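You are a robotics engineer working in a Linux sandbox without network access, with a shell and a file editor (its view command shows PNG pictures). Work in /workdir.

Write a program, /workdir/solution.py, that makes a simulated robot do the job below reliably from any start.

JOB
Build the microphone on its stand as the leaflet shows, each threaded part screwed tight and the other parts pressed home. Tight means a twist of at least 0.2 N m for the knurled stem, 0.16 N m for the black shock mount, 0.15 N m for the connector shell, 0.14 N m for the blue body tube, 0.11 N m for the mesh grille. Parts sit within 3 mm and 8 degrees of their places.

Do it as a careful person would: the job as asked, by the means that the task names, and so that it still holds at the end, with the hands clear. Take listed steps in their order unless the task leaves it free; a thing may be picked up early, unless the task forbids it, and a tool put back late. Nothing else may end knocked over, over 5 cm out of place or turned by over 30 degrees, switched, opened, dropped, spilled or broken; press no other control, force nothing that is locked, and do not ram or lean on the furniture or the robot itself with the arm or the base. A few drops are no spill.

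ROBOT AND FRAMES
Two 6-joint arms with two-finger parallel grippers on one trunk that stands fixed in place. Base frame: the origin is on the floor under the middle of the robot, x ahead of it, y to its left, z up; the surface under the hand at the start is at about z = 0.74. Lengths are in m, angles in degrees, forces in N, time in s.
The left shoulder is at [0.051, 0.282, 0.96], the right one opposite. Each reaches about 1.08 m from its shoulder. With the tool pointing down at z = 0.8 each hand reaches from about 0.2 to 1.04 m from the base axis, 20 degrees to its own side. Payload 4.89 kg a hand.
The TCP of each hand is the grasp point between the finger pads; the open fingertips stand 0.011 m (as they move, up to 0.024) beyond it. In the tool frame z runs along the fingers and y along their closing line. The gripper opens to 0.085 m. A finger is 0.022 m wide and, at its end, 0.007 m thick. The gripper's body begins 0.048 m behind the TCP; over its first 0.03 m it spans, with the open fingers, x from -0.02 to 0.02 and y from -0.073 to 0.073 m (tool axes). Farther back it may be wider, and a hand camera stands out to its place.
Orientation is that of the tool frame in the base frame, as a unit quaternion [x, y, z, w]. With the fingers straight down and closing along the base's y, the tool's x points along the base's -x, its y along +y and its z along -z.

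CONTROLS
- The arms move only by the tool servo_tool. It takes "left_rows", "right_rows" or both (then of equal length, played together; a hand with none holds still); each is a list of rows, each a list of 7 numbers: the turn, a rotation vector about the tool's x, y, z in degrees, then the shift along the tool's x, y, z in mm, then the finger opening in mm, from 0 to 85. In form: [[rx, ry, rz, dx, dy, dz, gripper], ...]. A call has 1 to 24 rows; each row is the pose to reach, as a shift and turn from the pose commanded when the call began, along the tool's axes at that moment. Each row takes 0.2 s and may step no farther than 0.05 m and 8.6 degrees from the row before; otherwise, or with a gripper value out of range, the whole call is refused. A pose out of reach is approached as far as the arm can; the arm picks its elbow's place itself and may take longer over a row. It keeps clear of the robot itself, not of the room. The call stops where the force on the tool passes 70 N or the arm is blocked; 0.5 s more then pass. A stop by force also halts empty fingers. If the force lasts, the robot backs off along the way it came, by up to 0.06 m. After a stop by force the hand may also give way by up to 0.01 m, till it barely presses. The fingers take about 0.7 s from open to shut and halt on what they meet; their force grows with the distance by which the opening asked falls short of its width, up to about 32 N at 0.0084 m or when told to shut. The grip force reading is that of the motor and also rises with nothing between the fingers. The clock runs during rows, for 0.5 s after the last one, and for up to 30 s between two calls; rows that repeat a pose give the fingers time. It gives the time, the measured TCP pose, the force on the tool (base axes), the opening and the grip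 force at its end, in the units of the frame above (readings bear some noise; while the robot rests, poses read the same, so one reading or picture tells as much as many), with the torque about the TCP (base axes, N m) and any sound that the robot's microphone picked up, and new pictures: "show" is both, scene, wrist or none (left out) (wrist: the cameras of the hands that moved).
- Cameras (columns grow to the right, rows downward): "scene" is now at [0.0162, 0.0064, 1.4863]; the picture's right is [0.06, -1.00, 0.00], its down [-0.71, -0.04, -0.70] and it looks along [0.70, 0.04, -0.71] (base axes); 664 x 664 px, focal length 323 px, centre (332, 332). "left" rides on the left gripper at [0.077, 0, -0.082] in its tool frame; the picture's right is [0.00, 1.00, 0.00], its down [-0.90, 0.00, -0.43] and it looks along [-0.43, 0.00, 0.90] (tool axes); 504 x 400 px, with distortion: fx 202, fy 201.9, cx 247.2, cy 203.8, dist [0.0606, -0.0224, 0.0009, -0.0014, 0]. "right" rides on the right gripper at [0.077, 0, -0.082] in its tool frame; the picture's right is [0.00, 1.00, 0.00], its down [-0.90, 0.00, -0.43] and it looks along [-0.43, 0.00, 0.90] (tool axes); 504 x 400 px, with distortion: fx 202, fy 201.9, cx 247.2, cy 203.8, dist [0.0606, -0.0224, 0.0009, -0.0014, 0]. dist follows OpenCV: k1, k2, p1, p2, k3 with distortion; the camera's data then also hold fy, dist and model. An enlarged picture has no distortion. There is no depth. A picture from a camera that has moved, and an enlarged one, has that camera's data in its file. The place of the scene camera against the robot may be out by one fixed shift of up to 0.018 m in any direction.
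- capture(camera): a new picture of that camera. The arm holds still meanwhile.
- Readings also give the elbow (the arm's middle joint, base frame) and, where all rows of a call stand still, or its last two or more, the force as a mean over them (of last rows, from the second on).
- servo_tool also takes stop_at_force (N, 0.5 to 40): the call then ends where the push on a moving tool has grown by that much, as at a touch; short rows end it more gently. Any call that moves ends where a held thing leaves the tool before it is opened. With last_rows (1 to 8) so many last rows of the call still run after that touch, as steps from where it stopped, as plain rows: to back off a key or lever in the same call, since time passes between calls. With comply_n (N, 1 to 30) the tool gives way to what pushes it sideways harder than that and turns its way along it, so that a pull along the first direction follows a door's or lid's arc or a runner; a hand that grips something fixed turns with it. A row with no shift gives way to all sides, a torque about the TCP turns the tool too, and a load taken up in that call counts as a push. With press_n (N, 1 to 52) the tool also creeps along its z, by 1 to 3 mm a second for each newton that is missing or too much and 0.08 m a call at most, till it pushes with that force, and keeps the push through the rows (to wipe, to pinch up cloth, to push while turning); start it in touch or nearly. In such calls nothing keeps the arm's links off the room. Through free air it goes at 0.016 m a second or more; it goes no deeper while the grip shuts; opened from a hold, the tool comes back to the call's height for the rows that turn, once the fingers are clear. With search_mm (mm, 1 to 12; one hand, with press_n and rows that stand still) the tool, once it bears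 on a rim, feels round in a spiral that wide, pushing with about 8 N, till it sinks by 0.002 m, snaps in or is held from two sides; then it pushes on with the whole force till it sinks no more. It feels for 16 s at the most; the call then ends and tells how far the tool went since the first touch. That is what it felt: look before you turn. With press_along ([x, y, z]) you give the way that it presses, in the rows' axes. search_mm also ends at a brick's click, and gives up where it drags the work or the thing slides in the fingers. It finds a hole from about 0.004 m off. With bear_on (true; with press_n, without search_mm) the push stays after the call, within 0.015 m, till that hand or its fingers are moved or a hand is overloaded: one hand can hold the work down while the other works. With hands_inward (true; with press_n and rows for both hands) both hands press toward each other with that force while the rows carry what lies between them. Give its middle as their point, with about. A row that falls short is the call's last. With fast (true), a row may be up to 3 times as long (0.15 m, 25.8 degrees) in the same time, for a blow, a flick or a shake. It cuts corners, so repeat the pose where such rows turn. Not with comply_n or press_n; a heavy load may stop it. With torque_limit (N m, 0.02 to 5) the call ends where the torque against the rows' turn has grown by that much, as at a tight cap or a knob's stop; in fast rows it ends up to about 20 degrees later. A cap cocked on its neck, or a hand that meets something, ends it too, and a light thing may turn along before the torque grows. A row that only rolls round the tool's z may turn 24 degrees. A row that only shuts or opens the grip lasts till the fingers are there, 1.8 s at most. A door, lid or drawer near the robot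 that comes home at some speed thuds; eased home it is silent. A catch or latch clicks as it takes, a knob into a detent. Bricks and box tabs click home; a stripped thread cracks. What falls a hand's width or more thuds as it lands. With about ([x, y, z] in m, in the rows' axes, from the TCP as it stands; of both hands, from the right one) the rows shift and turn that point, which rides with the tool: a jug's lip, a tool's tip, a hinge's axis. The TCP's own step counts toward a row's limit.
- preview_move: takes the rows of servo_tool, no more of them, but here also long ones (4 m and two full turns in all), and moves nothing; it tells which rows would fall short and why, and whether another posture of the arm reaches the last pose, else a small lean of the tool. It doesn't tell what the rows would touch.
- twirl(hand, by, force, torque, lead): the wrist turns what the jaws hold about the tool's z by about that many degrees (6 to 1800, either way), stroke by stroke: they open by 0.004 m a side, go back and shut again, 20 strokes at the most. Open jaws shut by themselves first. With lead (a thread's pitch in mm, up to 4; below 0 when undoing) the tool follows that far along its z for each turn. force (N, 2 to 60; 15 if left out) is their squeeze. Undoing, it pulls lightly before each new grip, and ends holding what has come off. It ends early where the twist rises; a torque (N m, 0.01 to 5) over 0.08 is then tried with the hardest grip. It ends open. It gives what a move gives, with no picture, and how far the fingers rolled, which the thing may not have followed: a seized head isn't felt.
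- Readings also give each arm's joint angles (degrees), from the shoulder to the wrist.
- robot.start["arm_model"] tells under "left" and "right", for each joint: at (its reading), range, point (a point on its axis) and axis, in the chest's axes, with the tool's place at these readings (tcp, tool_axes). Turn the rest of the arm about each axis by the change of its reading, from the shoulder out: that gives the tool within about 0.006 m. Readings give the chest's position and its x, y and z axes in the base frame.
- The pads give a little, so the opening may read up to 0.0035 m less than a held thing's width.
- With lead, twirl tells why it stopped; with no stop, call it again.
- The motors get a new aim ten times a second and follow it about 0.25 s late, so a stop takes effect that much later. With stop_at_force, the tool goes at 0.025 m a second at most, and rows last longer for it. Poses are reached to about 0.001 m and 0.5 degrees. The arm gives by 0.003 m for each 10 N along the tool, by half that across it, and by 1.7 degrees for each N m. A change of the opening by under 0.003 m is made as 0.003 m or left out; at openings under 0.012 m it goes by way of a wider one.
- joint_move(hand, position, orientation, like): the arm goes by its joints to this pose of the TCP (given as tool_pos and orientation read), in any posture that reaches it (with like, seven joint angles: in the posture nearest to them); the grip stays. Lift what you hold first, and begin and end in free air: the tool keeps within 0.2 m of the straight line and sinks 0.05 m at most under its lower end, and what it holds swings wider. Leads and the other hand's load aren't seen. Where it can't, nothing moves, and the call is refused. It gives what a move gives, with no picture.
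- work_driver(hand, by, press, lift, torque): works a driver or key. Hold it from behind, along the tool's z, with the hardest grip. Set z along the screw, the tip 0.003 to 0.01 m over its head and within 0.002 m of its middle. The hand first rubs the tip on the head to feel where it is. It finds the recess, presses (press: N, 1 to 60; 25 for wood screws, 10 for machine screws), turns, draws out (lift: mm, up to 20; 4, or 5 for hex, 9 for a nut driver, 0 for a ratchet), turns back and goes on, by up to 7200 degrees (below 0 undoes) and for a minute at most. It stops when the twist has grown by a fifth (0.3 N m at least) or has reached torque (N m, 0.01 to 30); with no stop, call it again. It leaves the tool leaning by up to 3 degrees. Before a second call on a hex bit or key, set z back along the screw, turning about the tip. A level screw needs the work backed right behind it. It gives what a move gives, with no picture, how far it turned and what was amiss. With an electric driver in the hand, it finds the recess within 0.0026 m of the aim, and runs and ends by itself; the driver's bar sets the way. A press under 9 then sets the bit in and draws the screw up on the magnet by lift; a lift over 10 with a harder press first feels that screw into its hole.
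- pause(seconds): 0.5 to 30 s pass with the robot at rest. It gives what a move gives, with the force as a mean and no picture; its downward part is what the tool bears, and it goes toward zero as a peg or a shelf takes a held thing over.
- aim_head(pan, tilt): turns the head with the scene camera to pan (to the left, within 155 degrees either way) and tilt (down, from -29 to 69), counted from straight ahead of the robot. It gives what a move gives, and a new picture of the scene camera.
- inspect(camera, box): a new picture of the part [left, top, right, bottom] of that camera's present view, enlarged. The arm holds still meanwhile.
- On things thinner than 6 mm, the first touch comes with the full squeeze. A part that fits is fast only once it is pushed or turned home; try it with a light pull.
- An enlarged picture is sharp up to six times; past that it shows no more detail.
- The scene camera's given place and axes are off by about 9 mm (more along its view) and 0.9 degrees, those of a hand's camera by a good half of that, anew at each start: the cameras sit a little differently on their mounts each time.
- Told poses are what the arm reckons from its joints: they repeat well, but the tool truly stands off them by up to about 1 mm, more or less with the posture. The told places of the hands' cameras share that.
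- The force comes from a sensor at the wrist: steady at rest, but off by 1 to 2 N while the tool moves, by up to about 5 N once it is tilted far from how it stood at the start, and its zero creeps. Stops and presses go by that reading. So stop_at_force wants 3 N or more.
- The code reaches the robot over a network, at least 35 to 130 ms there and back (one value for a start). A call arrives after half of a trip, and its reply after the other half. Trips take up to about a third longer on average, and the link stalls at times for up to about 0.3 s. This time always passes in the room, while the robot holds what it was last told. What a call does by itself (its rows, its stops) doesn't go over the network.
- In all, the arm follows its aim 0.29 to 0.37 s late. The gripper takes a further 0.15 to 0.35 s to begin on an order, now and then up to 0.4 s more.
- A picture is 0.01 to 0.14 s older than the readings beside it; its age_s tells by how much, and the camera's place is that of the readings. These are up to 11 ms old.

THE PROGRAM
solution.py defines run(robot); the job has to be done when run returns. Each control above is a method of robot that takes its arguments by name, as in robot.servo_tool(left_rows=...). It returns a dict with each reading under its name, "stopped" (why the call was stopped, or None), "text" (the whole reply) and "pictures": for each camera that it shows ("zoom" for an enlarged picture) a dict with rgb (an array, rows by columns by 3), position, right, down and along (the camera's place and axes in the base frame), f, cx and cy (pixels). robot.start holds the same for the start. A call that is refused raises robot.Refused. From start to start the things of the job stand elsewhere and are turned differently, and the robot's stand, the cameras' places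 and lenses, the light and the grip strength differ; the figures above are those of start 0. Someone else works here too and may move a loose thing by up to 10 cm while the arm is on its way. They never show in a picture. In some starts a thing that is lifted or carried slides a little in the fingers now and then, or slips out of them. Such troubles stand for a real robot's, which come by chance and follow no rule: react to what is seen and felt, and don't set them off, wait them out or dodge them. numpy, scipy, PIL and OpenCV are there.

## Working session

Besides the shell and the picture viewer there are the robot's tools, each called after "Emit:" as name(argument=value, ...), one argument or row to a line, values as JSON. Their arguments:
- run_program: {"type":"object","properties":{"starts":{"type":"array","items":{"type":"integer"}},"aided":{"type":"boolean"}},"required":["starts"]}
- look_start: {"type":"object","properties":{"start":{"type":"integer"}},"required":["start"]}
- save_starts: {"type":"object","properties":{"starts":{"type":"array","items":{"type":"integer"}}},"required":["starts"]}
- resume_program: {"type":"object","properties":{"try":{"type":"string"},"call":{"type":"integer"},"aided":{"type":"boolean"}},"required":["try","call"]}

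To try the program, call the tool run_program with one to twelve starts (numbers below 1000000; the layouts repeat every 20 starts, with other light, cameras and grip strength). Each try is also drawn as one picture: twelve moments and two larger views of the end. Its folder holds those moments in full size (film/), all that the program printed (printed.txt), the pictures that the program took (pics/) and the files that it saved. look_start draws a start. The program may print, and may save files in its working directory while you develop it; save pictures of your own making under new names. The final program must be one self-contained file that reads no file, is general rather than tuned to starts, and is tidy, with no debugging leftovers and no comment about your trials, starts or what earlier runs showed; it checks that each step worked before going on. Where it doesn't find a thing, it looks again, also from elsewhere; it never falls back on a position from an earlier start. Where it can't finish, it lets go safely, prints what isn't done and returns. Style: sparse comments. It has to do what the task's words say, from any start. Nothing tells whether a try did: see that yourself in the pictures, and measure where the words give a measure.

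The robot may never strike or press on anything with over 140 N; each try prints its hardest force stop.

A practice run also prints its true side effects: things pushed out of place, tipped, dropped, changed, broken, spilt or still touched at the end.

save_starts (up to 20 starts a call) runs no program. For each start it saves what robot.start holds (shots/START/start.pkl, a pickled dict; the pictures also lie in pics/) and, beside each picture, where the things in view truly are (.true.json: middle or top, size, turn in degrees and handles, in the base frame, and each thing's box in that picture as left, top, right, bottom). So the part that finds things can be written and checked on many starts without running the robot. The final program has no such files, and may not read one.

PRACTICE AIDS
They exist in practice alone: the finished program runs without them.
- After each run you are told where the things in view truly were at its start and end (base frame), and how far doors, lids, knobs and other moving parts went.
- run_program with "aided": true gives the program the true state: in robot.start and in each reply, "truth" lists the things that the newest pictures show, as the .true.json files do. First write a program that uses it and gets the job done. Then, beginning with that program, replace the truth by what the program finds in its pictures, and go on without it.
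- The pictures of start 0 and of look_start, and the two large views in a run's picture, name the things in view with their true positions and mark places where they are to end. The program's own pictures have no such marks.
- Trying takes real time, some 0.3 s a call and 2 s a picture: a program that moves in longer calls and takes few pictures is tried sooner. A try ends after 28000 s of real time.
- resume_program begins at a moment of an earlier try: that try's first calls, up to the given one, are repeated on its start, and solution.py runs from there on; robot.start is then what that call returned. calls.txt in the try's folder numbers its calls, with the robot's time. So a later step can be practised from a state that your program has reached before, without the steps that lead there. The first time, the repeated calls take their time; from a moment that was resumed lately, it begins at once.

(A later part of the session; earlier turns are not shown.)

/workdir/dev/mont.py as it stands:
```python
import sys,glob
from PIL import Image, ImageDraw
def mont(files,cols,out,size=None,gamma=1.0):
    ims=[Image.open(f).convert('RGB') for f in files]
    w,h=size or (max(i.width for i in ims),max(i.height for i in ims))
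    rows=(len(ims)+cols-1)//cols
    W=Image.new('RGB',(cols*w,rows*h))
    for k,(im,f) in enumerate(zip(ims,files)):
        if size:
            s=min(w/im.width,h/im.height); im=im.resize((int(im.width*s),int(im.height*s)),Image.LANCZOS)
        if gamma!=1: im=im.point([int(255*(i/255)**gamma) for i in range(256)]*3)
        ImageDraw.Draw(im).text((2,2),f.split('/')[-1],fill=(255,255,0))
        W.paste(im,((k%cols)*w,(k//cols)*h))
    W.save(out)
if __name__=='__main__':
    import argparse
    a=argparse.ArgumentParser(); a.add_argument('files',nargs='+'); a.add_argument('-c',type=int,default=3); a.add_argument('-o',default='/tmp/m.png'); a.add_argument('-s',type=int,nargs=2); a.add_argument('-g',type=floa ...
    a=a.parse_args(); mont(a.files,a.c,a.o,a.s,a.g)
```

```bash
cd /workdir; cat /tmp/top.txt | head -14; cut -c1-250 /tmp/a.txt; cut -c1-600 /tmp/b.txt; cut -c1-170 runs/050_start18/log.txt | sed -n '13,400p'
```

```text
   42 root       0 -20       0      0      0 I   0.0   0.0   0:00.00 kworker/R+
   43 root       0 -20       0      0      0 I   0.0   0.0   0:00.00 kworker/R+
   45 root     -51   0       0      0      0 S   0.0   0.0   0:00.00 watchdogd
   46 root       0 -20       0      0      0 I   0.0   0.0   0:00.00 kworker/R+
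   47 root       0 -20       0      0      0 I   0.0   0.0   0:00.00 kworker/0+
   48 root      20   0       0      0      0 S   0.0   0.0   0:00.00 kswapd0
   49 root       0 -20       0      0      0 I   0.0   0.0   0:00.00 kworker/R+
   50 root       0 -20       0      0      0 I   0.0   0.0   0:00.00 kworker/R+
   51 root       0 -20       0      0      0 I   0.0   0.0   0:00.00 kworker/u+
   52 root       0 -20       0      0      0 I   0.0   0.0   0:00.00 kworker/R+
   53 root     -51   0       0      0      0 S   0.0   0.0   0:00.00 irq/24-AC+
   54 root     -51   0       0      0      0 S   0.0   0.0   0:00.00 irq/25-AC+
   55 root      20   0       0      0      0 S   0.0   0.0   0:00.02 hwrng
   56 root       0 -20       0      0      0 I   0.0   0.0   0:00.00 kworker/R+
39
  end [ 0.45  -0.403  0.81 ] lean 18 room 2.8 {} [ -16    9  151  178   92 -173]
  end [ 0.429 -0.09   0.805] lean 18 room 20.0 {} [  29   20  134  171   95 -161]
   111 [0, -1, -3, -3, -1, 1, 4, 8, 8, 7, 16, 13, 10, 7, 4, 2, 0, -2, -3, -3, -3, -2, 0, 1, 3] [20, 20, 20, 20, 20, 20, 20, 20, 20, 20, 20, 20, 20, 20, 20, 20, 20, 20, 20, 20, 20, 20, 20, 20, 20]
   56 [0, -3, -5, -6, -6, -4, -1, 1, 5, 9, 10, 8, 7, 5, 4, 3, 3, 4, 5, 6, 8, 11, 14, 17, 20] [20, 20, 20, 20, 20, 20, 20, 20, 20, 20, 20, 20, 20, 20, 20, 20, 20, 20, 20, 20, 20, 20, 20, 20, 20]
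circuit board the right hand has no free way
the capsule can't be got ready
['gril^r(2.7 39>50 w50)', 'stem^l(3.1 39>50 w26)', 'circ~r(6.0 18>18 w30)', 'circ^r(4.0 41>50 w30)', 'tube^r(2.5 39>50 w47)']
 115   249   hover m[0.57] [0.11 0.19 0.  ]
 117   250   SLID 0.62/0.65 [0.  0.  0.4] 0.0 err [ 0.28 -0.31  0.2 ] tilt 0/0
 125   263   hop [ 0.08  0.16 -3.8 ]  [-0.6  0.  -0.1]
 127   264   hold 0.51/0.52 err [ 0.13 -0.6  -0.2 ] tilt 0/0
 129   271  . servo {'press_n': 14}   z44.3 F [-4.3, 2.2, 13.3] tz 0.01 j6 -48.5 w41.3
 140   289 upright damper m[0.8  0.81] err [0.59 0.32 0.41] tilt 0/0 over seat [ 0.56 -0.19]
 140   289 ===== stem cpu 58
 147   301 sight left stem m[0.55 0.55] [0.73 0.74] err [ 0.07  0.07 -0.  ] tilt 90/90
 147   301 shift stem left cost 3.1 lean 40->50 tilt 0 w26 to [0.58 0.28]
 155   318 took stem w25.7 f 35.8 marks 594 err [ 0.1  -0.05  0.2 ] tilt 90/90
 160   328   hold 0.14/0.21 err [ 0.04  0.47 -0.64] tilt 0/0
 174   353 stack left m[0.74 0.64] err [0.49 0.34] yaw -0.9
 181   366 sight left stem m[0.56 0.57] [0.6 0.6] err [ 0.45 -0.42  0.  ] tilt 0/0
 189   376 took stem w26.1 f 38.0 marks 633 err [-0.07  0.3   0.1 ] tilt 0/0
 193   383   hover m[0.64] [-0.15  0.2   0.  ]
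 195   384   SLID 0.57/0.63 [-0.14  0.    0.01] 4.0 err [ 0.4  -0.01 -0.41] tilt 4/0
 195   384 !! in build_in the part has turned in the fingers ['build_in', 'mate', 'check']
 199   391   SLID 0.60/0.67 [ 0.11  0.   -0.01] 3.0 err [-0.2   0.13 -0.27] tilt 3/4
 214   406    grille err [0.74 4.1  0.25] tilt 90/90
 214   406 surveyed; missing []
 221   421 stack left m[0.6  0.64] err [0.26 0.39] yaw -0.8
 228   432 sight left stem m[0.55 0.64] [0.63 0.64] err [0.31 0.2  0.  ] tilt 0/0
 236   443 took stem w26.1 f 37.9 marks 642 err [-0.29  0.49 -0.  ] tilt 0/0
 240   449   hover m[0.56] [-0.03 -0.21  0.  ]
 242   450   SLID 0.62/0.67 [-0.05  0.   -0.01] 2.0 err [ 0.59  0.48 -0.19] tilt 2/0
 250   463   hop [-0.45  0.47 -5.09]  [-0.3  0.6 -1.5]
 252   464   hold 0.57/0.57 err [-0.22 -0.19  0.01] tilt 0/2
 270   596  . servo {'torque_limit': 0.16}   z62.4 F [-0.3, -0.8, -0.3] tz 0.02 j6 -145.0 w25.7
 273   600    yaws [('foot', -90.0), ('stem', -115.0)]
 275   607  . servo {'torque_limit': 0.16}   z62.2 F [-0.3, -0.5, -0.5] tz 0.03 j6 -145.1 w26.1
 278   612    yaws [('foot', -90.0), ('stem', 151.0)]
 280   618  . servo {'torque_limit': 0.16}  stopped in row 14  z62.3 F [-0.4, 0.2, 0.5] tz -0.11 j6 -100.2 w26.1
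 283   621    yaws [('foot', -90.0), ('stem', 101.0)]
 285   629  . servo {'torque_limit': 0.42}   z62.1 F [-0.5, 2.8, 0.3] tz 0.09 j6 -72.6 w25.7
 288   632    yaws [('foot', -90.0), ('stem', 93.0)]
 290   634  . servo {'torque_limit': 0.16}  stopped in row 2 ( z62.2 F [-0.6, 0.2, -0.4] tz -0.15 j6 -49.9 w25.7
 293   636    yaws [('foot', -90.0), ('stem', 91.0)]
 295   644  . servo {'torque_limit': 0.42}   z62.1 F [-0.8, -0.3, 0.4] tz 0.1 j6 -72.5 w25.7
 298   646    yaws [('foot', -90.0), ('stem', 87.0)]
 300   649  . servo {'torque_limit': 0.16}  stopped in row 2 ( z62.2 F [-0.4, 1.3, -0.4] tz -0.25 j6 -49.6 w25.7
 303   651    yaws [('foot', -90.0), ('stem', 88.0)]
 305   660  . servo {'torque_limit': 0.42}   z61.8 F [0.1, 0.3, 0.1] tz 0.16 j6 -72.5 w26.1
 308   662    yaws [('foot', -90.0), ('stem', 86.0)]
 310   664  . servo {'torque_limit': 0.16}  stopped in row 2 ( z61.8 F [-0.8, 0.2, -0.1] tz -0.24 j6 -49.2 w25.7
 313   666    yaws [('foot', -90.0), ('stem', 86.0)]
 315   671  . servo {'torque_limit': 0.42}  stopped in row 9 ( z61.8 F [-0.8, 0.9, 1.3] tz -0.05 j6 -56.0 w25.7
 318   673    yaws [('foot', -90.0), ('stem', 86.0)]
 328   689 upright stem m[0.61 0.61] err [-0.06  0.43  0.39] tilt 0/0 over seat [ 0.39 -0.11]
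 328   689 ===== mount cpu 72
 335   700 stack left m[0.59 0.55] err [0.19 0.55] yaw -0.8
 342   712 sight left mount m[0.46 0.45] [0.87 0.89] err [ 0.64 -0.11  0.2 ] tilt 0/0
 350   722 took mount w53.5 f 31.9 marks 2178 err [-0.14 -0.24 -0.7 ] tilt 0/0
 354   730   hover m[0.62] [ 0.1  -0.31  0.  ]
 356   731   SLID 0.57/0.60 [-0.   0.   0.4] 0.0 err [ 0.08  0.5  -0.8 ] tilt 0/0
 364   744   hop [ 0.23 -0.17 -3.6 ]  [-0.4 -0.4 -1.4]
 366   745   hold 0.61/0.62 err [ 0.41  0.32 -0.7 ] tilt 0/0
 384   838  . servo {'torque_limit': 0.16}   z99.5 F [2.8, -0.8, 0.5] tz 0.03 j6 6.1 w53.1
 387   843    yaws [('foot', -90.0), ('stem', 86.0), ('mount', -6.0)]
 389   849  . servo {'torque_limit': 0.16}   z99.5 F [3.7, -3.5, 0.6] tz 0.03 j6 6.2 w54.5
 392   854    yaws [('foot', -90.0), ('stem', 86.0), ('mount', -102.0)]
 394   858  . servo {'torque_limit': 0.16}  stopped in row 9 ( z99.5 F [0.3, 0.2, 0.2] tz -0.15 j6 69.3 w54.8
 397   861    yaws [('foot', -90.0), ('stem', 86.0), ('mount', -135.0)]
 399   868  . servo {'torque_limit': 0.45}  stopped in row 21  z99.7 F [-0.7, -0.1, 0.6] tz -0.12 j6 82.9 w54.8
 402   870    yaws [('foot', -90.0), ('stem', 84.0), ('mount', -154.0)]
 404   873  . servo {'torque_limit': 0.45}  stopped in row 6 ( z99.9 F [-0.5, 0.6, 0.1] tz -0.17 j6 98.5 w53.1
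 407   876    yaws [('foot', -90.0), ('stem', 83.0), ('mount', -155.0)]
 417   891 upright mount m[0.53 0.47] err [ 0.02  0.62 -0.  ] tilt 1/0 over seat [0.32 0.1 ]
 417   891 ===== shell cpu 76
 424   902 stack left m[0.48 0.54] err [0.09 0.71] yaw -0.6
 431   915 sight left shell m[0.64 0.66] [1.38 1.4 ] err [ 0.24  0.05 -0.6 ] tilt 0/0
 439   925 took shell w47.5 f 35.2 marks 1503 err [ 0.16  0.   -0.5 ] tilt 0/0
 443   933   hover m[0.51] [-0.07 -0.34  0.  ]
 445   934   hold 0.57/0.58 err [ 0.66  0.4  -0.7 ] tilt 0/0
 453   947   hop [ 0.06 -0.66 -4.  ]  [-0.8 -0.2 -0.2]
 455   948   hold 0.58/0.60 err [ 0.06  0.1  -0.6 ] tilt 0/0
 473  1085  . servo {'torque_limit': 0.16}   z113.3 F [-0.4, -0.7, -0.2] tz 0.01 j6 -159.6 w47.5
 476  1090    yaws [('foot', -90.0), ('stem', 83.0), ('mount', -154.0), ('shell', 150.0)]
 478  1097  . servo {'torque_limit': 0.16}   z112.9 F [-0.6, -3.5, 0.1] tz 0.03 j6 -160.0 w47.9
 481  1101    yaws [('foot', -90.0), ('stem', 83.0), ('mount', -154.0), ('shell', 54.0)]
 483  1106  . servo {'torque_limit': 0.16}  stopped in row 10  z113.2 F [-0.6, -0.1, 0.2] tz -0.18 j6 -98.7 w47.5
 486  1108    yaws [('foot', -90.0), ('stem', 83.0), ('mount', -154.0), ('shell', 19.0)]
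 488  1114  . servo {'torque_limit': 0.5}  stopped in row 18  z113.3 F [-0.8, 0.3, 0.4] tz -0.19 j6 -78.5 w47.2
 491  1116    yaws [('foot', -90.0), ('stem', 82.0), ('mount', -156.0), ('shell', 3.0)]
 493  1119  . servo {'torque_limit': 0.5}  stopped in row 3 ( z113.4 F [-0.8, 0.8, -0.6] tz -0.24 j6 -64.1 w47.5
 496  1121    yaws [('foot', -90.0), ('stem', 82.0), ('mount', -156.0), ('shell', 3.0)]
 506  1136 upright shell m[0.67 0.7 ] err [-0.3   0.49  0.08] tilt 0/0 over seat [ 0.45 -0.32]
 506  1136 ===== transformer cpu 79
 513  1148 stack left m[0.6 0.6] err [-0.01  0.48] yaw -0.8
 513  1148 foot left err [-0.01  0.48] yaw -0.8
 520  1161 stack left m[0.51 0.59] err [0.09 0.62] yaw -0.8
 527  1174 sight left transformer m[0.65 0.7 ] [1.14 1.18] err [0.14 0.49 0.25] tilt 0/0 yaw 0.1
 535  1184 took transformer w33.7 f 33.3 marks 573 err [ 0.15 -0.41 -0.55] tilt 0/0 yaw 0.1
 540  1195   hover m[0.56] [-0.09 -0.13  0.  ]
 542  1196   hold 0.47/0.49 err [-0.13  0.1  -0.35] tilt 0/1 yaw 0.1
 550  1206   hop [ 0.93 -0.19  0.3 ] S [-0.4  0.3  0.8]
 551  1208  . servo {'press_n': 20.0}   z142.3 F [-3.9, 2.8, 19.1] tz 0.01 j6 86.6 w33.7
 554  1214   hop [-0.02 -0.16 -1.2 ] S [-1.1  0.3  1.1]
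 555  1216  . servo {'press_n': 20.5} ['heard: snap']  z133.1 F [-7.4, 2.0, 17.8] tz 0.03 j6 86.6 w33.7
 558  1221  . servo {'press_n': 26}   z131.7 F [-7.8, 3.3, 24.7] tz 0.05 j6 86.6 w33.7
 569  1239 upright transformer m[0.63 0.61] err [0.05 0.56 0.88] tilt 0/0 yaw -0.3 over seat [0.11 0.33]
 569  1239 ===== circuit board cpu 83
 578  1260 sight right circuit board m[0.6  0.55] [1.18 1.17] err [ 1.57 -0.08 -0.01] tilt 92/92 yaw 0.8
 578  1260 shift circuit board right cost 6.4 lean 2->2 tilt 92 w30 to [0.43 0.06]
 588  1284 took circuit board w30.0 f 36.7 marks 1017 err [ 1.66 -0.37 -0.01] tilt 92/92 yaw 0.5
 594  1299   SLID 0.48/0.78 [ 0.45 -0.    1.49] 3.0 err [ 0.66  0.46 -0.42] tilt 89/88 yaw -0.2
 609  1327 sight left circuit board m[0.67 0.63] [1.43 1.48] err [ 0.56  0.47 -0.01] tilt 92/92 yaw -0.6
 609  1327 shift circuit board left cost 3.9 lean 42->50 tilt 0 w30 to [0.44 0.04]
 617  1342 took circuit board w30.0 f 36.2 marks 774 err [-0.31 -0.58 -0.01] tilt 92/92 yaw -0.8
 622  1353   hold 0.37/0.38 err [-0.43  0.36  0.38] tilt 0/1 yaw -1.1
 636  1379 stack left m[0.58 0.58] err [-0.07  0.52] yaw -0.8
 636  1379 foot left err [-0.07  0.52] yaw -0.8
 643  1391 stack left m[0.55 0.62] err [0.12 0.35] yaw -0.8
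 650  1402 sight left circuit board m[0.52 0.51] [0.95 0.96] err [ 0.89 -0.35  0.5 ] tilt 0/0 yaw -0.1
 658  1414 took circuit board w1.7 f 31.2 marks 627 err [ 0.91 -0.48 -0.5 ] tilt 0/0 yaw -0.3
 662  1423   hover m[0.6] [-0.08  0.11 -0.  ]
 664  1424   hold 0.56/0.56 err [0.   0.55 0.2 ] tilt 0/0 yaw -0.1
 672  1434   hop [ 0.58 -0.44  0.4 ] S [-0.1  1.4  2.6]
 673  1436  . servo {'press_n': 20.0} ['heard: snap']  z184.0 F [-3.2, 5.2, 20.1] tz 0.02 j6 -63.8 w1.7
 676  1441  . servo {'press_n': 26}   z183.9 F [-4.0, 6.1, 25.7] tz 0.02 j6 -63.8 w1.7
 687  1458 upright circuit board m[0.63 0.49] err [ 0.57  0.15 -0.03] tilt 1/0 yaw -0.2 over seat [ 0.38 -0.23]
 687  1458 ===== tube cpu 97
 696  1478 sight right tube m[0.81 0.61] [1.71 1.73] err [ 1.13  0.71 -0.1 ] tilt 90/90
 706  1515 sight left tube m[0.69 0.78] [1.79 1.8 ] err [ 0.23  0.2  -0.1 ] tilt 90/90
 706  1515 shift tube left cost 4.7 lean 33->60 tilt 0 w48 to [ 0.58 -0.16]
 714  1537 took tube w47.5 f 36.2 marks 849 err [ 0.48  0.27 -0.  ] tilt 90/90
 719  1547   hold 0.58/0.58 err [-0.34 -0.03  0.09] tilt 0/0
 734  1577 stack right m[0.54 0.51] err [0.57 0.78] yaw -0.3
 741  1590 sight right tube m[0.47 0.6 ] [0.8  0.77] err [ 0.95 -0.06  0.4 ] tilt 0/0
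 749  1600 took tube w47.9 f 38.4 marks 2421 err [ 0.7   0.72 -0.39] tilt 1/1
 753  1608   hover m[0.7] [ 0.51  0.15 -0.  ]
 755  1609   hold 0.60/0.60 err [-0.   -0.04 -0.19] tilt 0/1
 763  1624   hop [-0.07  0.32 -1.19] S [ 0.6 -0.7  1.7]
 765  1630   hop [-0.61 -0.49 -3.69] S [ 0.4 -0.1 -1.1]
 767  1631   hold 0.60/0.61 err [0.1  0.45 0.21] tilt 0/0
 785  1726  . servo {'torque_limit': 0.16}   z179.9 F [1.8, -1.4, 0.9] tz 0.0 j6 33.0 w47.9
 788  1731    yaws [('foot', -90.0), ('stem', 82.0), ('mount', -156.0), ('shell', 3.0), ('tube', -4.0)]
 790  1738  . servo {'torque_limit': 0.16}   z180.0 F [0.9, -0.9, 0.8] tz 0.0 j6 33.0 w47.9
 793  1742    yaws [('foot', -90.0), ('stem', 82.0), ('mount', -156.0), ('shell', 3.0), ('tube', -100.0)]
 795  1747  . servo {'torque_limit': 0.16}  stopped in row 10  z180.1 F [1.2, 0.0, 0.8] tz -0.09 j6 -26.5 w47.2
 798  1750    yaws [('foot', -90.0), ('stem', 82.0), ('mount', -156.0), ('shell', 3.0), ('tube', -137.0)]
 800  1756  . servo {'torque_limit': 0.36}  stopped in row 17  z180.5 F [0.4, -0.4, 0.4] tz -0.2 j6 -48.7 w46.5
 803  1758    yaws [('foot', -90.0), ('stem', 81.0), ('mount', -156.0), ('shell', 3.0), ('tube', -149.0)]
 805  1761  . servo {'torque_limit': 0.36}  stopped in row 4 ( z180.6 F [1.3, -1.0, 0.5] tz -0.24 j6 -61.8 w47.9
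 808  1763    yaws [('foot', -90.0), ('stem', 81.0), ('mount', -156.0), ('shell', 3.0), ('tube', -149.0)]
 818  1778 upright tube m[0.56 0.5 ] err [0.58 0.95 0.39] tilt 1/0 over seat [ 0.81 -0.  ]
 818  1778 ===== deck cpu 126
 825  1789 stack right m[0.56 0.61] err [0.89 0.83] yaw -0.2
 832  1802 sight right deck m[0.64 0.68] [1.01 1.01] err [ 0.94 -0.38 -0.5 ] tilt 0/0
 840  1812 took deck w21.5 f 36.2 marks 783 err [ 1.27  0.62 -0.2 ] tilt 0/0
 844  1821   hover m[0.61] [-0.07  0.51 -0.  ]
 846  1822   hold 0.61/0.64 err [-0.05  0.22 -0.2 ] tilt 0/0
 854  1834   hop [-0.44  0.16 -2.7 ]  [-0.4 -0.7  0.7]
 856  1835   hold 0.64/0.64 err [0.51 1.06 0.4 ] tilt 0/0
 858  1839  . servo {'press_n': 26} ['heard: snap']  z216.5 F [-5.6, -2.8, 25.8] tz 0.04 j6 86.8 w21.5
 869  1856 upright deck m[0.63 0.65] err [ 0.72  0.84 -0.73] tilt 0/0 over seat [ 0.08 -0.23]
 869  1856 ===== capsule cpu 129
 876  1871 sight right capsule m[0.62 0.63] [1.24 1.36] err [1.15 0.72 0.37] tilt 95/95 yaw -0.1
 876  1871 shift capsule right cost 4.5 lean 45->53 tilt 0 w32 to [ 0.62 -0.26]
 884  1885 took capsule w31.7 f 36.2 marks 852 err [1.23 0.62 0.27] tilt 95/94 yaw -0.2
 889  1896   SLID 0.37/0.42 [0.56 0.   0.57] 0.0 err [1.37 0.95 0.9 ] tilt 0/1 yaw 2.0
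 905  1930 stack left m[0.61 0.59] err [0.25 0.51] yaw -0.9
 905  1930 foot left err [0.25 0.51] yaw -0.9
 912  1942 stack left m[0.69 0.69] err [0.27 0.54] yaw -0.8
 919  1955 sight left capsule m[0.64 0.57] [1.3 1.3] err [-0.02  0.1  -0.  ] tilt 0/0 yaw -2.1
 927  1966 took capsule w8.9 f 37.8 marks 234 err [ 0.09  0.34 -0.1 ] tilt 0/1 yaw -0.1
 932  1979   hover m[0.67] [-0.11  0.02 -0.  ]
 934  1980   SLID 0.31/0.47 [-0.04  0.   13.6 ] 0.0 err [-0.14 -0.68 -1.9 ] tilt 0/4 yaw 0.4
 942  1992   hop [-0.2   0.49 -1.6 ] S [-0.2  0.7  0.7]
 943  1994  . servo {'press_n': 13.0}   z265.3 F [-1.8, 1.6, 13.2] tz 0.01 j6 -63.4 w9.2
 946  2001   hop [ 0.82  0.05 -1.5 ] S [0.3 0.1 0.9]
 947  2003  . servo {'press_n': 13.325}   z265.4 F [-1.2, 1.1, 14.6] tz 0.01 j6 -63.4 w9.2
 950  2010   hop [ 0.82 -0.25 -1.6 ] S [ 0.4 -0.4  1.4]
 951  2012  . servo {'press_n': 13.65}   z265.3 F [-0.5, 0.5, 12.8] tz 0.02 j6 -63.4 w9.2
 954  2018   hop [ 0.12 -0.55 -1.6 ] S [-0.4  0.4  1.1]
 955  2020  . servo {'press_n': 13.975}   z265.4 F [-1.9, -0.1, 14.6] tz 0.01 j6 -63.3 w9.2
 958  2027   hop [-0.1   0.07 -1.6 ] S [-0.5  0.2  1.1]
 959  2029  . servo {'press_n': 14.3}   z265.3 F [-1.9, 1.4, 14.9] tz 0.01 j6 -63.4 w9.2
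 962  2036   hop [-0.58  0.07 -1.4 ] S [-1.2  0.2  0.4]
 963  2038  . servo {'press_n': 14.625}   z265.5 F [-2.4, 1.4, 14.4] tz 0.01 j6 -63.5 w9.2
 966  2044   hop [ 0.86  0.44 -1.6 ] S [ 0.3 -0.1  0.1]
 967  2046  . servo {'press_n': 14.95}   z265.3 F [-1.4, 1.4, 14.4] tz 0.01 j6 -63.2 w9.2
 970  2052   hop [-0.98 -1.49 -1.2 ] S [ 0.  -2.5  0.6]
 971  2054  . servo {'press_n': 15.275} ['heard: snap']  z257.3 F [-1.3, -0.3, 11.8] tz 0.03 j6 -63.4 w9.2
 974  2059  . servo {'press_n': 20}   z257.1 F [-2.6, -1.1, 18.8] tz 0.03 j6 -63.5 w9.2
 985  2077 upright capsule m[0.78 0.66] err [ 0.21 -0.4   0.06] tilt 0/2 yaw -0.6 over seat [0.91 0.06]
 985  2077 ===== grille cpu 138
 993  2094 sight right grille m[0.65 0.68] [0.88 0.9 ] err [0.83 0.39 0.25] tilt 90/90
 993  2094 shift grille right cost 3.8 lean 52->40 tilt 0 w50 to [ 0.62 -0.26]
1002  2115 took grille w49.5 f 35.5 marks 471 err [ 1.77 -0.01  0.41] tilt 90/91
1007  2128   SLID 0.31/0.41 [-2.06  0.    2.45] 0.0 err [ 0.79  0.05 -3.6 ] tilt 0/1
1021  2156 stack right m[0.6  0.57] err [0.89 0.82] yaw -0.4
1028  2168 sight right grille m[0.71 0.64] [0.78 0.79] err [ 1.75 -0.07 -0.25] tilt 0/0
1036  2178 took grille w49.2 f 33.8 marks 999 err [ 0.72 -0.09 -0.25] tilt 0/0
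1040  2186   hover m[0.73] [ 0.08 -0.   -0.  ]
1042  2188   SLID 0.54/0.58 [ 0.33  0.   -0.01] 1.0 err [-0.4   0.59 -0.34] tilt 1/0
1050  2201   hop [0.22 0.22 1.7 ] S [ 1.2 -1.   1.1]
1052  2202   hold 0.61/0.61 err [-0.15  0.03 -0.05] tilt 0/1
1054  2206   hop [-0.31  0.35  1.8 ] S [ 0.6 -0.4  1.2]
1056  2207   hold 0.61/0.61 err [0.45 0.03 0.05] tilt 0/1
1058  2212   hop [-0.61  0.15  1.7 ] S [ 1.1 -0.7  1.2]
1060  2213   hold 0.61/0.61 err [ 0.25  0.83 -0.05] tilt 0/1
1062  2217   hop [-0.71 -0.05  1.7 ] S [ 0.9 -1.1  0.9]
1064  2218   hold 0.60/0.61 err [ 0.04  0.67 -0.05] tilt 0/1
1066  2222   hop [ 0.59 -0.25  1.6 ] S [ 0.9 -1.   0.1]
1068  2223   SLID 0.59/0.60 [-0.01  0.   -0.4 ] 0.0 err [0.35 0.43 0.25] tilt 0/1
1070  2228   hop [-0.41 -0.45  2.  ] S [ 1.3 -1.   0.5]
1072  2229   hold 0.59/0.60 err [0.35 0.33 0.25] tilt 0/1
1074  2233   hop [ 0.49 -0.35  2.1 ] S [ 1.  -0.6  0.3]
1076  2234   hold 0.60/0.61 err [0.25 0.33 0.35] tilt 0/1
1078  2239   hop [ 0.19 -0.35  2.  ] S [ 1.1 -1.2  1.8]
1080  2240   hold 0.59/0.59 err [-0.07  0.27  0.25] tilt 0/1
1082  2245   hop [0.19 0.85 2.1 ] S [ 1.3 -1.1  0.3]
1084  2246   hold 0.59/0.60 err [-0.05  0.53  0.35] tilt 0/1
1086  2250   hop [ 0.79 -0.05  2.2 ] S [ 1.5 -1.1  1.1]
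1088  2251   hold 0.60/0.60 err [-0.45  0.63  0.45] tilt 0/1
1090  2256   hop [-0.31 -0.95  2.1 ] S [ 1.7 -1.   1. ]
1092  2257   hold 0.60/0.61 err [0.43 0.67 0.35] tilt 0/1
1094  2261   hop [0.69 0.25 2.1 ] S [ 0.6 -0.7  0.4]
1096  2262   hold 0.58/0.59 err [ 0.45 -0.07  0.35] tilt 0/1
1098  2266   hop [-0.74  1.22  1.8 ] S [ 1.3 -1.4  1.2]
1100  2268   hold 0.61/0.61 err [0.05 0.03 0.05] tilt 0/1
1102  2272   hop [ 0.09 -0.95  2.2 ] S [ 1.2 -0.7  1. ]
1104  2273   hold 0.59/0.60 err [-0.17  0.67  0.45] tilt 0/1
1106  2280   hop [-1.01  0.15 -1.2 ] S [ 1.6 -0.6  0.9]
1108  2283   hop [0.69 0.55 1.7 ] S [ 0.7 -1.1  0.9]
1110  2284   hold 0.59/0.60 err [ 0.43  0.17 -0.05] tilt 0/0
1112  2289   hop [ 0.79 -1.05  1.7 ] S [ 0.7 -0.6  0.5]
1114  2290   hold 0.59/0.60 err [ 0.53  0.57 -0.05] tilt 0/0
1116  2297   hop [-0.44  0.82 -1.5 ] S [ 0.7 -1.5  0.8]
1118  2300   hop [-1.22 -1.11  1.6 ] S [ 1.  -1.   0.6]
1120  2301   SLID 0.55/0.59 [ 0.33  0.   -0.01] 1.0 err [ 0.15  0.84 -0.14] tilt 1/0
1122  2305   hop [-1.61 -0.94  2.01] S [-0.2 -1.4  0.1]
1124  2306   SLID 0.60/0.62 [0.01 0.   0.4 ] 0.0 err [ 0.24  0.91 -0.14] tilt 0/1
1126  2311   hop [-0.51 -0.45  1.81] S [ 0.7 -1.3  1.5]
1128  2312   hold 0.59/0.59 err [0.34 0.51 0.06] tilt 0/1
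1130  2316   hop [ 0.39 -0.75  1.51] S [ 0.4 -1.2  0.3]
1132  2317   hold 0.57/0.59 err [ 0.24  0.11 -0.24] tilt 0/1
1134  2322   hop [ 0.79 -0.35  1.31] S [ 0.7 -0.8  0.5]
1136  2323   hold 0.60/0.60 err [ 0.64  0.51 -0.34] tilt 0/1
1138  2328   hop [ 1.29 -0.05  1.41] S [ 0.9 -1.5  0.6]
1140  2329   hold 0.60/0.61 err [ 0.14  0.81 -0.24] tilt 0/1
1142  2333   hop [0.19 1.05 1.51] S [ 1.3 -1.2  0.8]
1144  2334   hold 0.61/0.61 err [ 0.04 -0.09 -0.24] tilt 0/1
1147  2342   hop [-0.71 -0.05 -4.99]  [ 0.8 -0.9  0.4]
1149  2343   hold 0.60/0.60 err [ 0.14 -0.29  0.26] tilt 0/1
1167  2495  . servo {'torque_limit': 0.16}   z250.5 F [3.5, 1.3, 0.4] tz 0.02 j6 153.8 w49.5
1170  2500    yaws [('foot', -90.0), ('stem', 82.0), ('mount', -156.0), ('shell', 3.0), ('tube', -149.0), ('grille', 98.0)]
1172  2507  . servo {'torque_limit': 0.16}   z250.1 F [2.7, 1.2, 0.6] tz 0.02 j6 153.9 w49.5
1175  2511    yaws [('foot', -90.0), ('stem', 82.0), ('mount', -156.0), ('shell', 3.0), ('tube', -149.0), ('grille', 2.0)]
1177  2516  . servo {'torque_limit': 0.16}  stopped in row 11  z249.9 F [2.0, -0.2, -0.3] tz -0.17 j6 97.7 w50.2
1180  2519    yaws [('foot', -90.0), ('stem', 82.0), ('mount', -156.0), ('shell', 3.0), ('tube', -149.0), ('grille', -38.0)]
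1182  2525  . servo {'torque_limit': 0.3}  stopped in row 14  z250.3 F [0.9, -0.5, 0.3] tz 0.04 j6 69.0 w49.5
1185  2527    yaws [('foot', -90.0), ('stem', 81.0), ('mount', -156.0), ('shell', 3.0), ('tube', -149.0), ('grille', -49.0)]
1187  2530  . servo {'torque_limit': 0.3}  stopped in row 4 ( z250.9 F [1.6, -1.0, -0.5] tz 0.05 j6 60.8 w49.2
1190  2533    yaws [('foot', -90.0), ('stem', 81.0), ('mount', -156.0), ('shell', 3.0), ('tube', -149.0), ('grille', -49.0)]
1200  2549 upright grille m[0.79 0.75] err [ 0.56  0.87 -0.32] tilt 0/0 over seat [ 0.46 -1.07]
1200  2549 ===== pop screen cpu 155
1207  2562 stack right m[0.6  0.64] err [0.84 0.87] yaw -0.3
1207  2562 foot right err [0.84 0.87] yaw -0.3
1214  2579 !! in sight_stack the foot is not where it was ['sight_stack', 'lose']
1222  2583 surveyed; missing []
1230  2622 stack right m[0.64 0.58] err [0.98 0.92] yaw -141.7
1230  2622 foot right err [0.99 0.92] yaw 0.3
1238  2640 !! in sight_stack the foot is not where it was ['sight_stack', 'lose']
1246  2645   find foot 6 0.84 err [0.7  0.76] yaw -0.9
1246  2645 surveyed; missing []
1254  2684 stack right m[0.67 0.64] err [0.94 0.83] yaw 0.4
1254  2684 foot right err [0.94 0.83] yaw 0.5
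1262  2702 !! in sight_stack the foot is not where it was ['sight_stack', 'lose']
1270  2707   find foot 6 0.72 err [0.83 0.86] yaw -141.5
1270  2707 surveyed; missing []
1278  2746 stack right m[0.62 0.58] err [0.88 0.93] yaw -141.7
1278  2746 foot right err [0.89 0.94] yaw 0.4
1286  2764 !! in sight_stack the foot is not where it was ['sight_stack', 'lose']
1286  2764 GUARD
1286  2764 end cpu 223
```

```bash
cd /workdir; python dev/mont.py $(ls runs/050_start18/pics/*_zoom.png | tail -4) -c 4 -s 340 270 -g 0.6 -o /tmp/m.png; ls runs/050_start0/*upcaps* runs/050_start5/*upcaps*; python dev/mont.py runs/050_start0/*upcaps* runs/050_start5/*upcaps* -c 2 -s 680 270 -o /tmp/m2.png; python - <<'EOF'
import cv2,numpy as np
a,b=cv2.imread('/tmp/m.png'),cv2.imread('/tmp/m2.png'); cv2.imwrite('/tmp/m.png',np.vstack([a,b]))
EOF
sed -n '/===== capsule/,$p' runs/050_start0/log.txt | grep -v " hold " | cut -c1-150 | head -48
```

```text
runs/050_start0/o1000_upcapsule.jpg
runs/050_start0/o1031_upcapsule.jpg
runs/050_start5/o0924_upcapsule.jpg
runs/050_start5/o0953_upcapsule.jpg
runs/050_start5/o1092_upcapsule.jpg
runs/050_start5/o1121_upcapsule.jpg
runs/050_start5/o1142_upcapsule.jpg
runs/050_start5/o1171_upcapsule.jpg
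runs/050_start5/o1192_upcapsule.jpg
 882  1889 ===== capsule cpu 141
 891  1912 sight right capsule m[0.62 0.7 ] [1.52 1.53] err [0.12 0.53 0.37] tilt 95/95 yaw -0.1
 891  1912 shift capsule right cost 6.0 lean 6->6 tilt 95 w32 to [0.5 0.1]
 899  1928 took capsule w31.7 f 28.2 marks 960 err [0.24 0.44 0.38] tilt 95/94 yaw 0.1
 904  1941   SLID 0.66/0.69 [-0.04  0.   -0.4 ] 0.0 err [-0.63  0.3   0.87] tilt 95/94 yaw 0.4
 919  1970 sight left capsule m[0.71 0.71] [1.54 1.61] err [0.35 0.36 0.37] tilt 95/95 yaw -0.5
 919  1970 shift capsule left cost 4.1 lean 45->50 tilt 0 w32 to [0.5  0.12]
 927  1986 took capsule w32.0 f 28.4 marks 822 err [0.68 0.36 0.37] tilt 95/95 yaw -0.2
 932  1996   SLID 0.29/0.32 [-0.61  0.   -0.51] 0.0 err [ 0.53 -0.52  0.52] tilt 0/1 yaw -0.8
 946  2024 stack left m[0.63 0.61] err [ 0.31 -0.02] yaw -0.3
 946  2024 foot left err [ 0.31 -0.02] yaw -0.3
 953  2036 stack left m[0.67 0.67] err [0.44 0.04] yaw 0.8
 960  2049 sight left capsule m[0.64 0.56] [1.14 1.12] err [-0.23  0.21 -0.  ] tilt 0/0 yaw -1.7
 968  2061 took capsule w8.8 f 31.9 marks 180 err [-0.23  0.15  0.  ] tilt 0/1 yaw -0.6
 972  2068   hover m[0.71] [-0.02  0.14 -0.  ]
 982  2080   hop [ 0.1  -0.18  0.  ] S [-0.4  0.   0.6]
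 983  2082  . servo {'press_n': 13.0}   z249.1 F [-2.0, 0.8, 11.9] tz 0.01 j6 20.5 w9.1
 989  2091  . servo {'press_n': 20} ['heard: snap']  z245.4 F [-2.8, 0.8, 20.4] tz 0.0 j6 20.5 w9.1
1000  2110 upright capsule m[0.65 0.75] err [-0.4  -0.15 -2.23] tilt 6/0 yaw 1.1 over seat [ 1.24 -2.13]
1000  2110 !! in build_in it sits 1.2 mm beside and -2.1 mm above its place ['build_in', 'verify']
1009  2118 surveyed; missing []
1017  2139 stack left m[0.63 0.63] err [0.45 0.13] yaw -0.0
1017  2139 foot left err [0.45 0.13] yaw -0.0
1024  2157 stack left m[0.73 0.58] err [0.54 0.09] yaw -0.5
1031  2168 upright capsule m[0.62 0.67] err [ 1.43 -0.18  0.07] tilt 8/0 yaw 1.2 over seat [3.93 0.29]
1039  2179 took capsule w9.1 f 31.7 marks 234 err [ 1.44 -0.05  0.17] tilt 8/0 yaw 0.2
1040  2182  . servo  ['heard: pop']  z274.8 F [-0.4, -0.1, -0.4] tz -0.01 j6 22.7 w9.1
1043  2184   hover m[0.7] [ 0.05 -0.15  0.  ]
1053  2196   hop [-0.24  0.12  0.52] S [ 0.  -0.4  1.1]
1054  2198  . servo {'press_n': 13.0}   z253.5 F [-1.3, 1.3, 12.6] tz 0.02 j6 18.9 w9.1
1057  2204   hop [-0.04 -0.68  0.52] S [-0.1 -0.6  0.5]
1058  2206  . servo {'press_n': 13.325}   z253.5 F [-1.7, 0.2, 14.2] tz 0.01 j6 19.3 w9.1
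1061  2212   hop [-0.82  0.24  0.72] S [ 0.1 -0.7  1.5]
1062  2214  . servo {'press_n': 13.65}   z253.5 F [-1.8, 0.2, 15.0] tz 0.02 j6 19.4 w9.1
1065  2220   hop [ 1.02 -0.48  0.31] S [ 0.  -0.3  0.7]
1066  2223  . servo {'press_n': 13.975}   z253.2 F [-1.5, -1.0, 13.9] tz 0.0 j6 18.9 w9.1
1069  2228   hop [-0.35  0.11  0.52] S [-0.4 -0.6  1.3]
1070  2230  . servo {'press_n': 14.3}   z253.4 F [-2.3, 0.7, 14.5] tz 0.01 j6 19.2 w9.1
1073  2236   hop [0.68 0.64 0.22] S [-0.4 -0.4  1. ]
1074  2238  . servo {'press_n': 14.625}   z253.2 F [-1.7, 0.3, 14.1] tz 0.0 j6 19.3 w9.1
1077  2243   hop [ 0.01 -0.43  0.51] S [ 0.2 -0.6  0.9]
1078  2246  . servo {'press_n': 14.95}   z253.5 F [-1.7, 0.3, 14.1] tz 0.01 j6 19.0 w9.1
1081  2252   hop [0.93 0.17 0.31] S [-0.4 -0.4  1.6]
1082  2254  . servo {'press_n': 15.275}   z253.3 F [-1.0, 0.5, 14.5] tz 0.0 j6 19.4 w9.1
1085  2260   hop [-0.41 -0.41  0.62] S [-0.5 -0.6  0.7]
1086  2262  . servo {'press_n': 15.6}   z253.5 F [-1.8, 0.9, 16.4] tz 0.03 j6 18.9 w9.1
1089  2268   hop [0.84 0.31 0.22] S [-0.2 -0.6  1. ]
1090  2270  . servo {'press_n': 15.925}   z253.2 F [-2.0, 0.9, 14.8] tz 0.01 j6 19.6 w9.1
```

View /tmp/m.png

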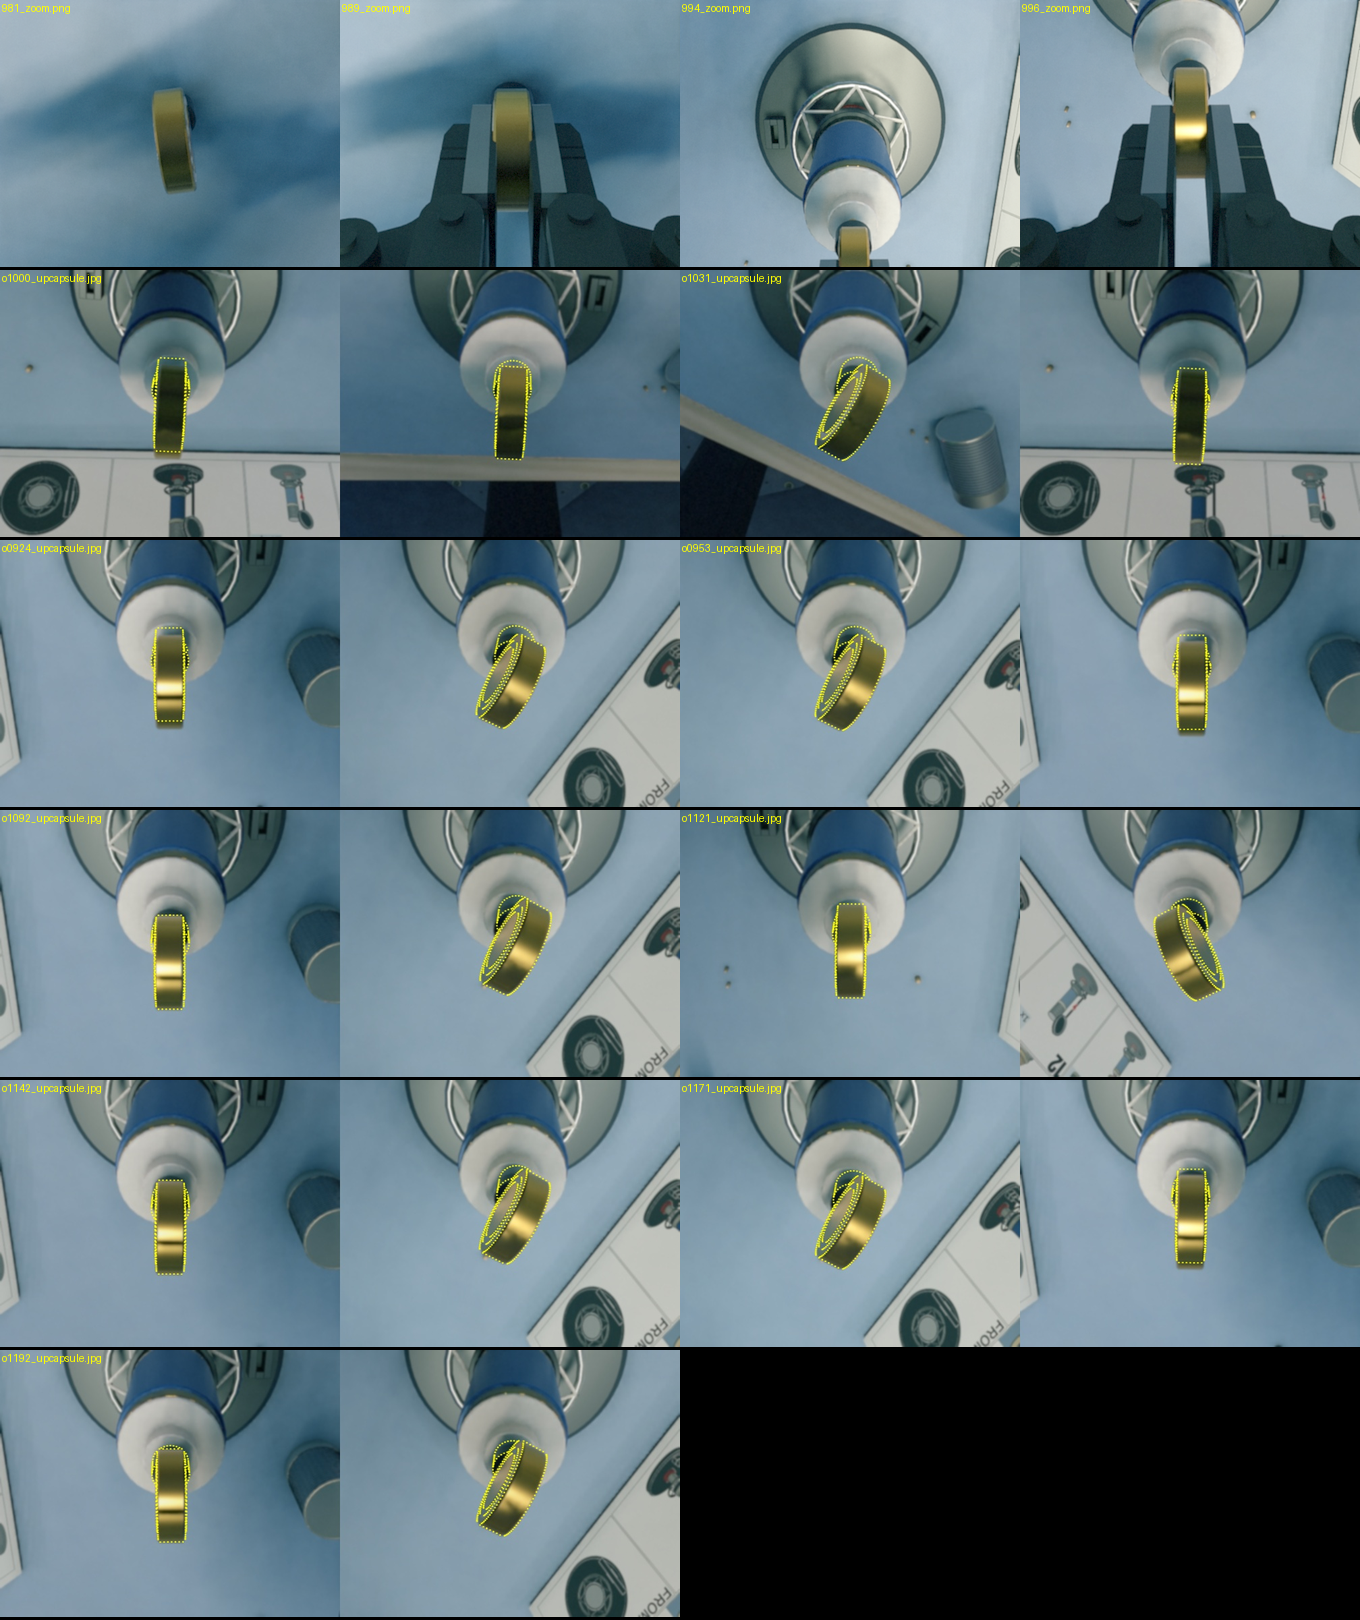

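```bash
cd /workdir; cut -c1-170 runs/050_start3/log.txt | head -16; python dev/mont.py $(ls -v runs/050_start18/pics/*_zoom.png | tail -4) $(ls -v runs/050_start3/pics/*_zoom.png | sed -n '21,24p') -c 4 -s 340 270 -g 0.6 -o /tmp/m.png; ls runs/050_start3/o00*;  python dev/mont.py $(ls runs/050_start3/o00*sightcirc*) -c 1 -s 1360 540 -g 0.7 -o /tmp/m2.png; python - <<'EOF'
import cv2,numpy as np
a,b=cv2.imread('/tmp/m.png'),cv2.imread('/tmp/m2.png'); cv2.imwrite('/tmp/m.png',np.vstack([a,b]))
EOF
```

```text
  33    65 calibrated left [-1.32 -2.73 -4.61] [ 0.55 -0.28 -0.75] m[0.77 0.82 0.63 0.55 0.71 0.86] err [0.07 0.03] yaw -0.2 mat [ 84.23 100.94 116.42]
  57   118 calibrated right [-1.56 -1.2  -1.68] [-0.42  0.09  0.15] m[0.74 0.7  0.59 0.51 0.67 0.83] err [-0.16  0.31] yaw -0.3 mat [ 87.5  101.33 115.51]
  57   118   find circuit board 6 0.63 err [-3.49 -0.13  6.99] tilt 92/76 yaw 2.1
  60   153   find grille 1 0.92 err [-0.17  0.13  0.25] tilt 90/90
  60   153 surveyed; missing []
  60   153 ===== damper cpu 56
  67   173 sight right circuit board m[0.62 0.46] [0.29 0.75] err [-0.12 -0.51  1.26] tilt 76/76 yaw -3.2
  67   173 shift circuit board right cost 4.4 lean 16->60 tilt 0 w30 to [ 0.58 -0.07]
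  73   186 !! in take the fingers did not get hold of the circuit board ['take', 'fail']
  74   187  . servo  ['heard: thud']  z26.5 F [-0.5, -1.4, -0.2] tz -0.03 j6 -115.1 w27.6
  94   272   find circuit board 1 0.52 err [ 81.4  -52.06 771.5 ] tilt 0/92 yaw 72.9
  94   272    circuit board err [ 81.4  -52.06 771.5 ] tilt 0/92 yaw 72.9
  94   272 surveyed; missing []
 102   299 stack left m[0.63 0.59] err [-0.02 -0.03] yaw -0.1
 109   312 sight left damper m[0.91 0.84] [1.87 1.95] err [-0.13 -0.66 -0.4 ] tilt 0/0
 117   324 took damper w38.9 f 27.0 marks 543 err [-0.1  -0.62 -0.2 ] tilt 0/0
runs/050_start3/o0033_cal.jpg
runs/050_start3/o0057_cal.jpg
runs/050_start3/o0067_sightcircuitboard.jpg
```

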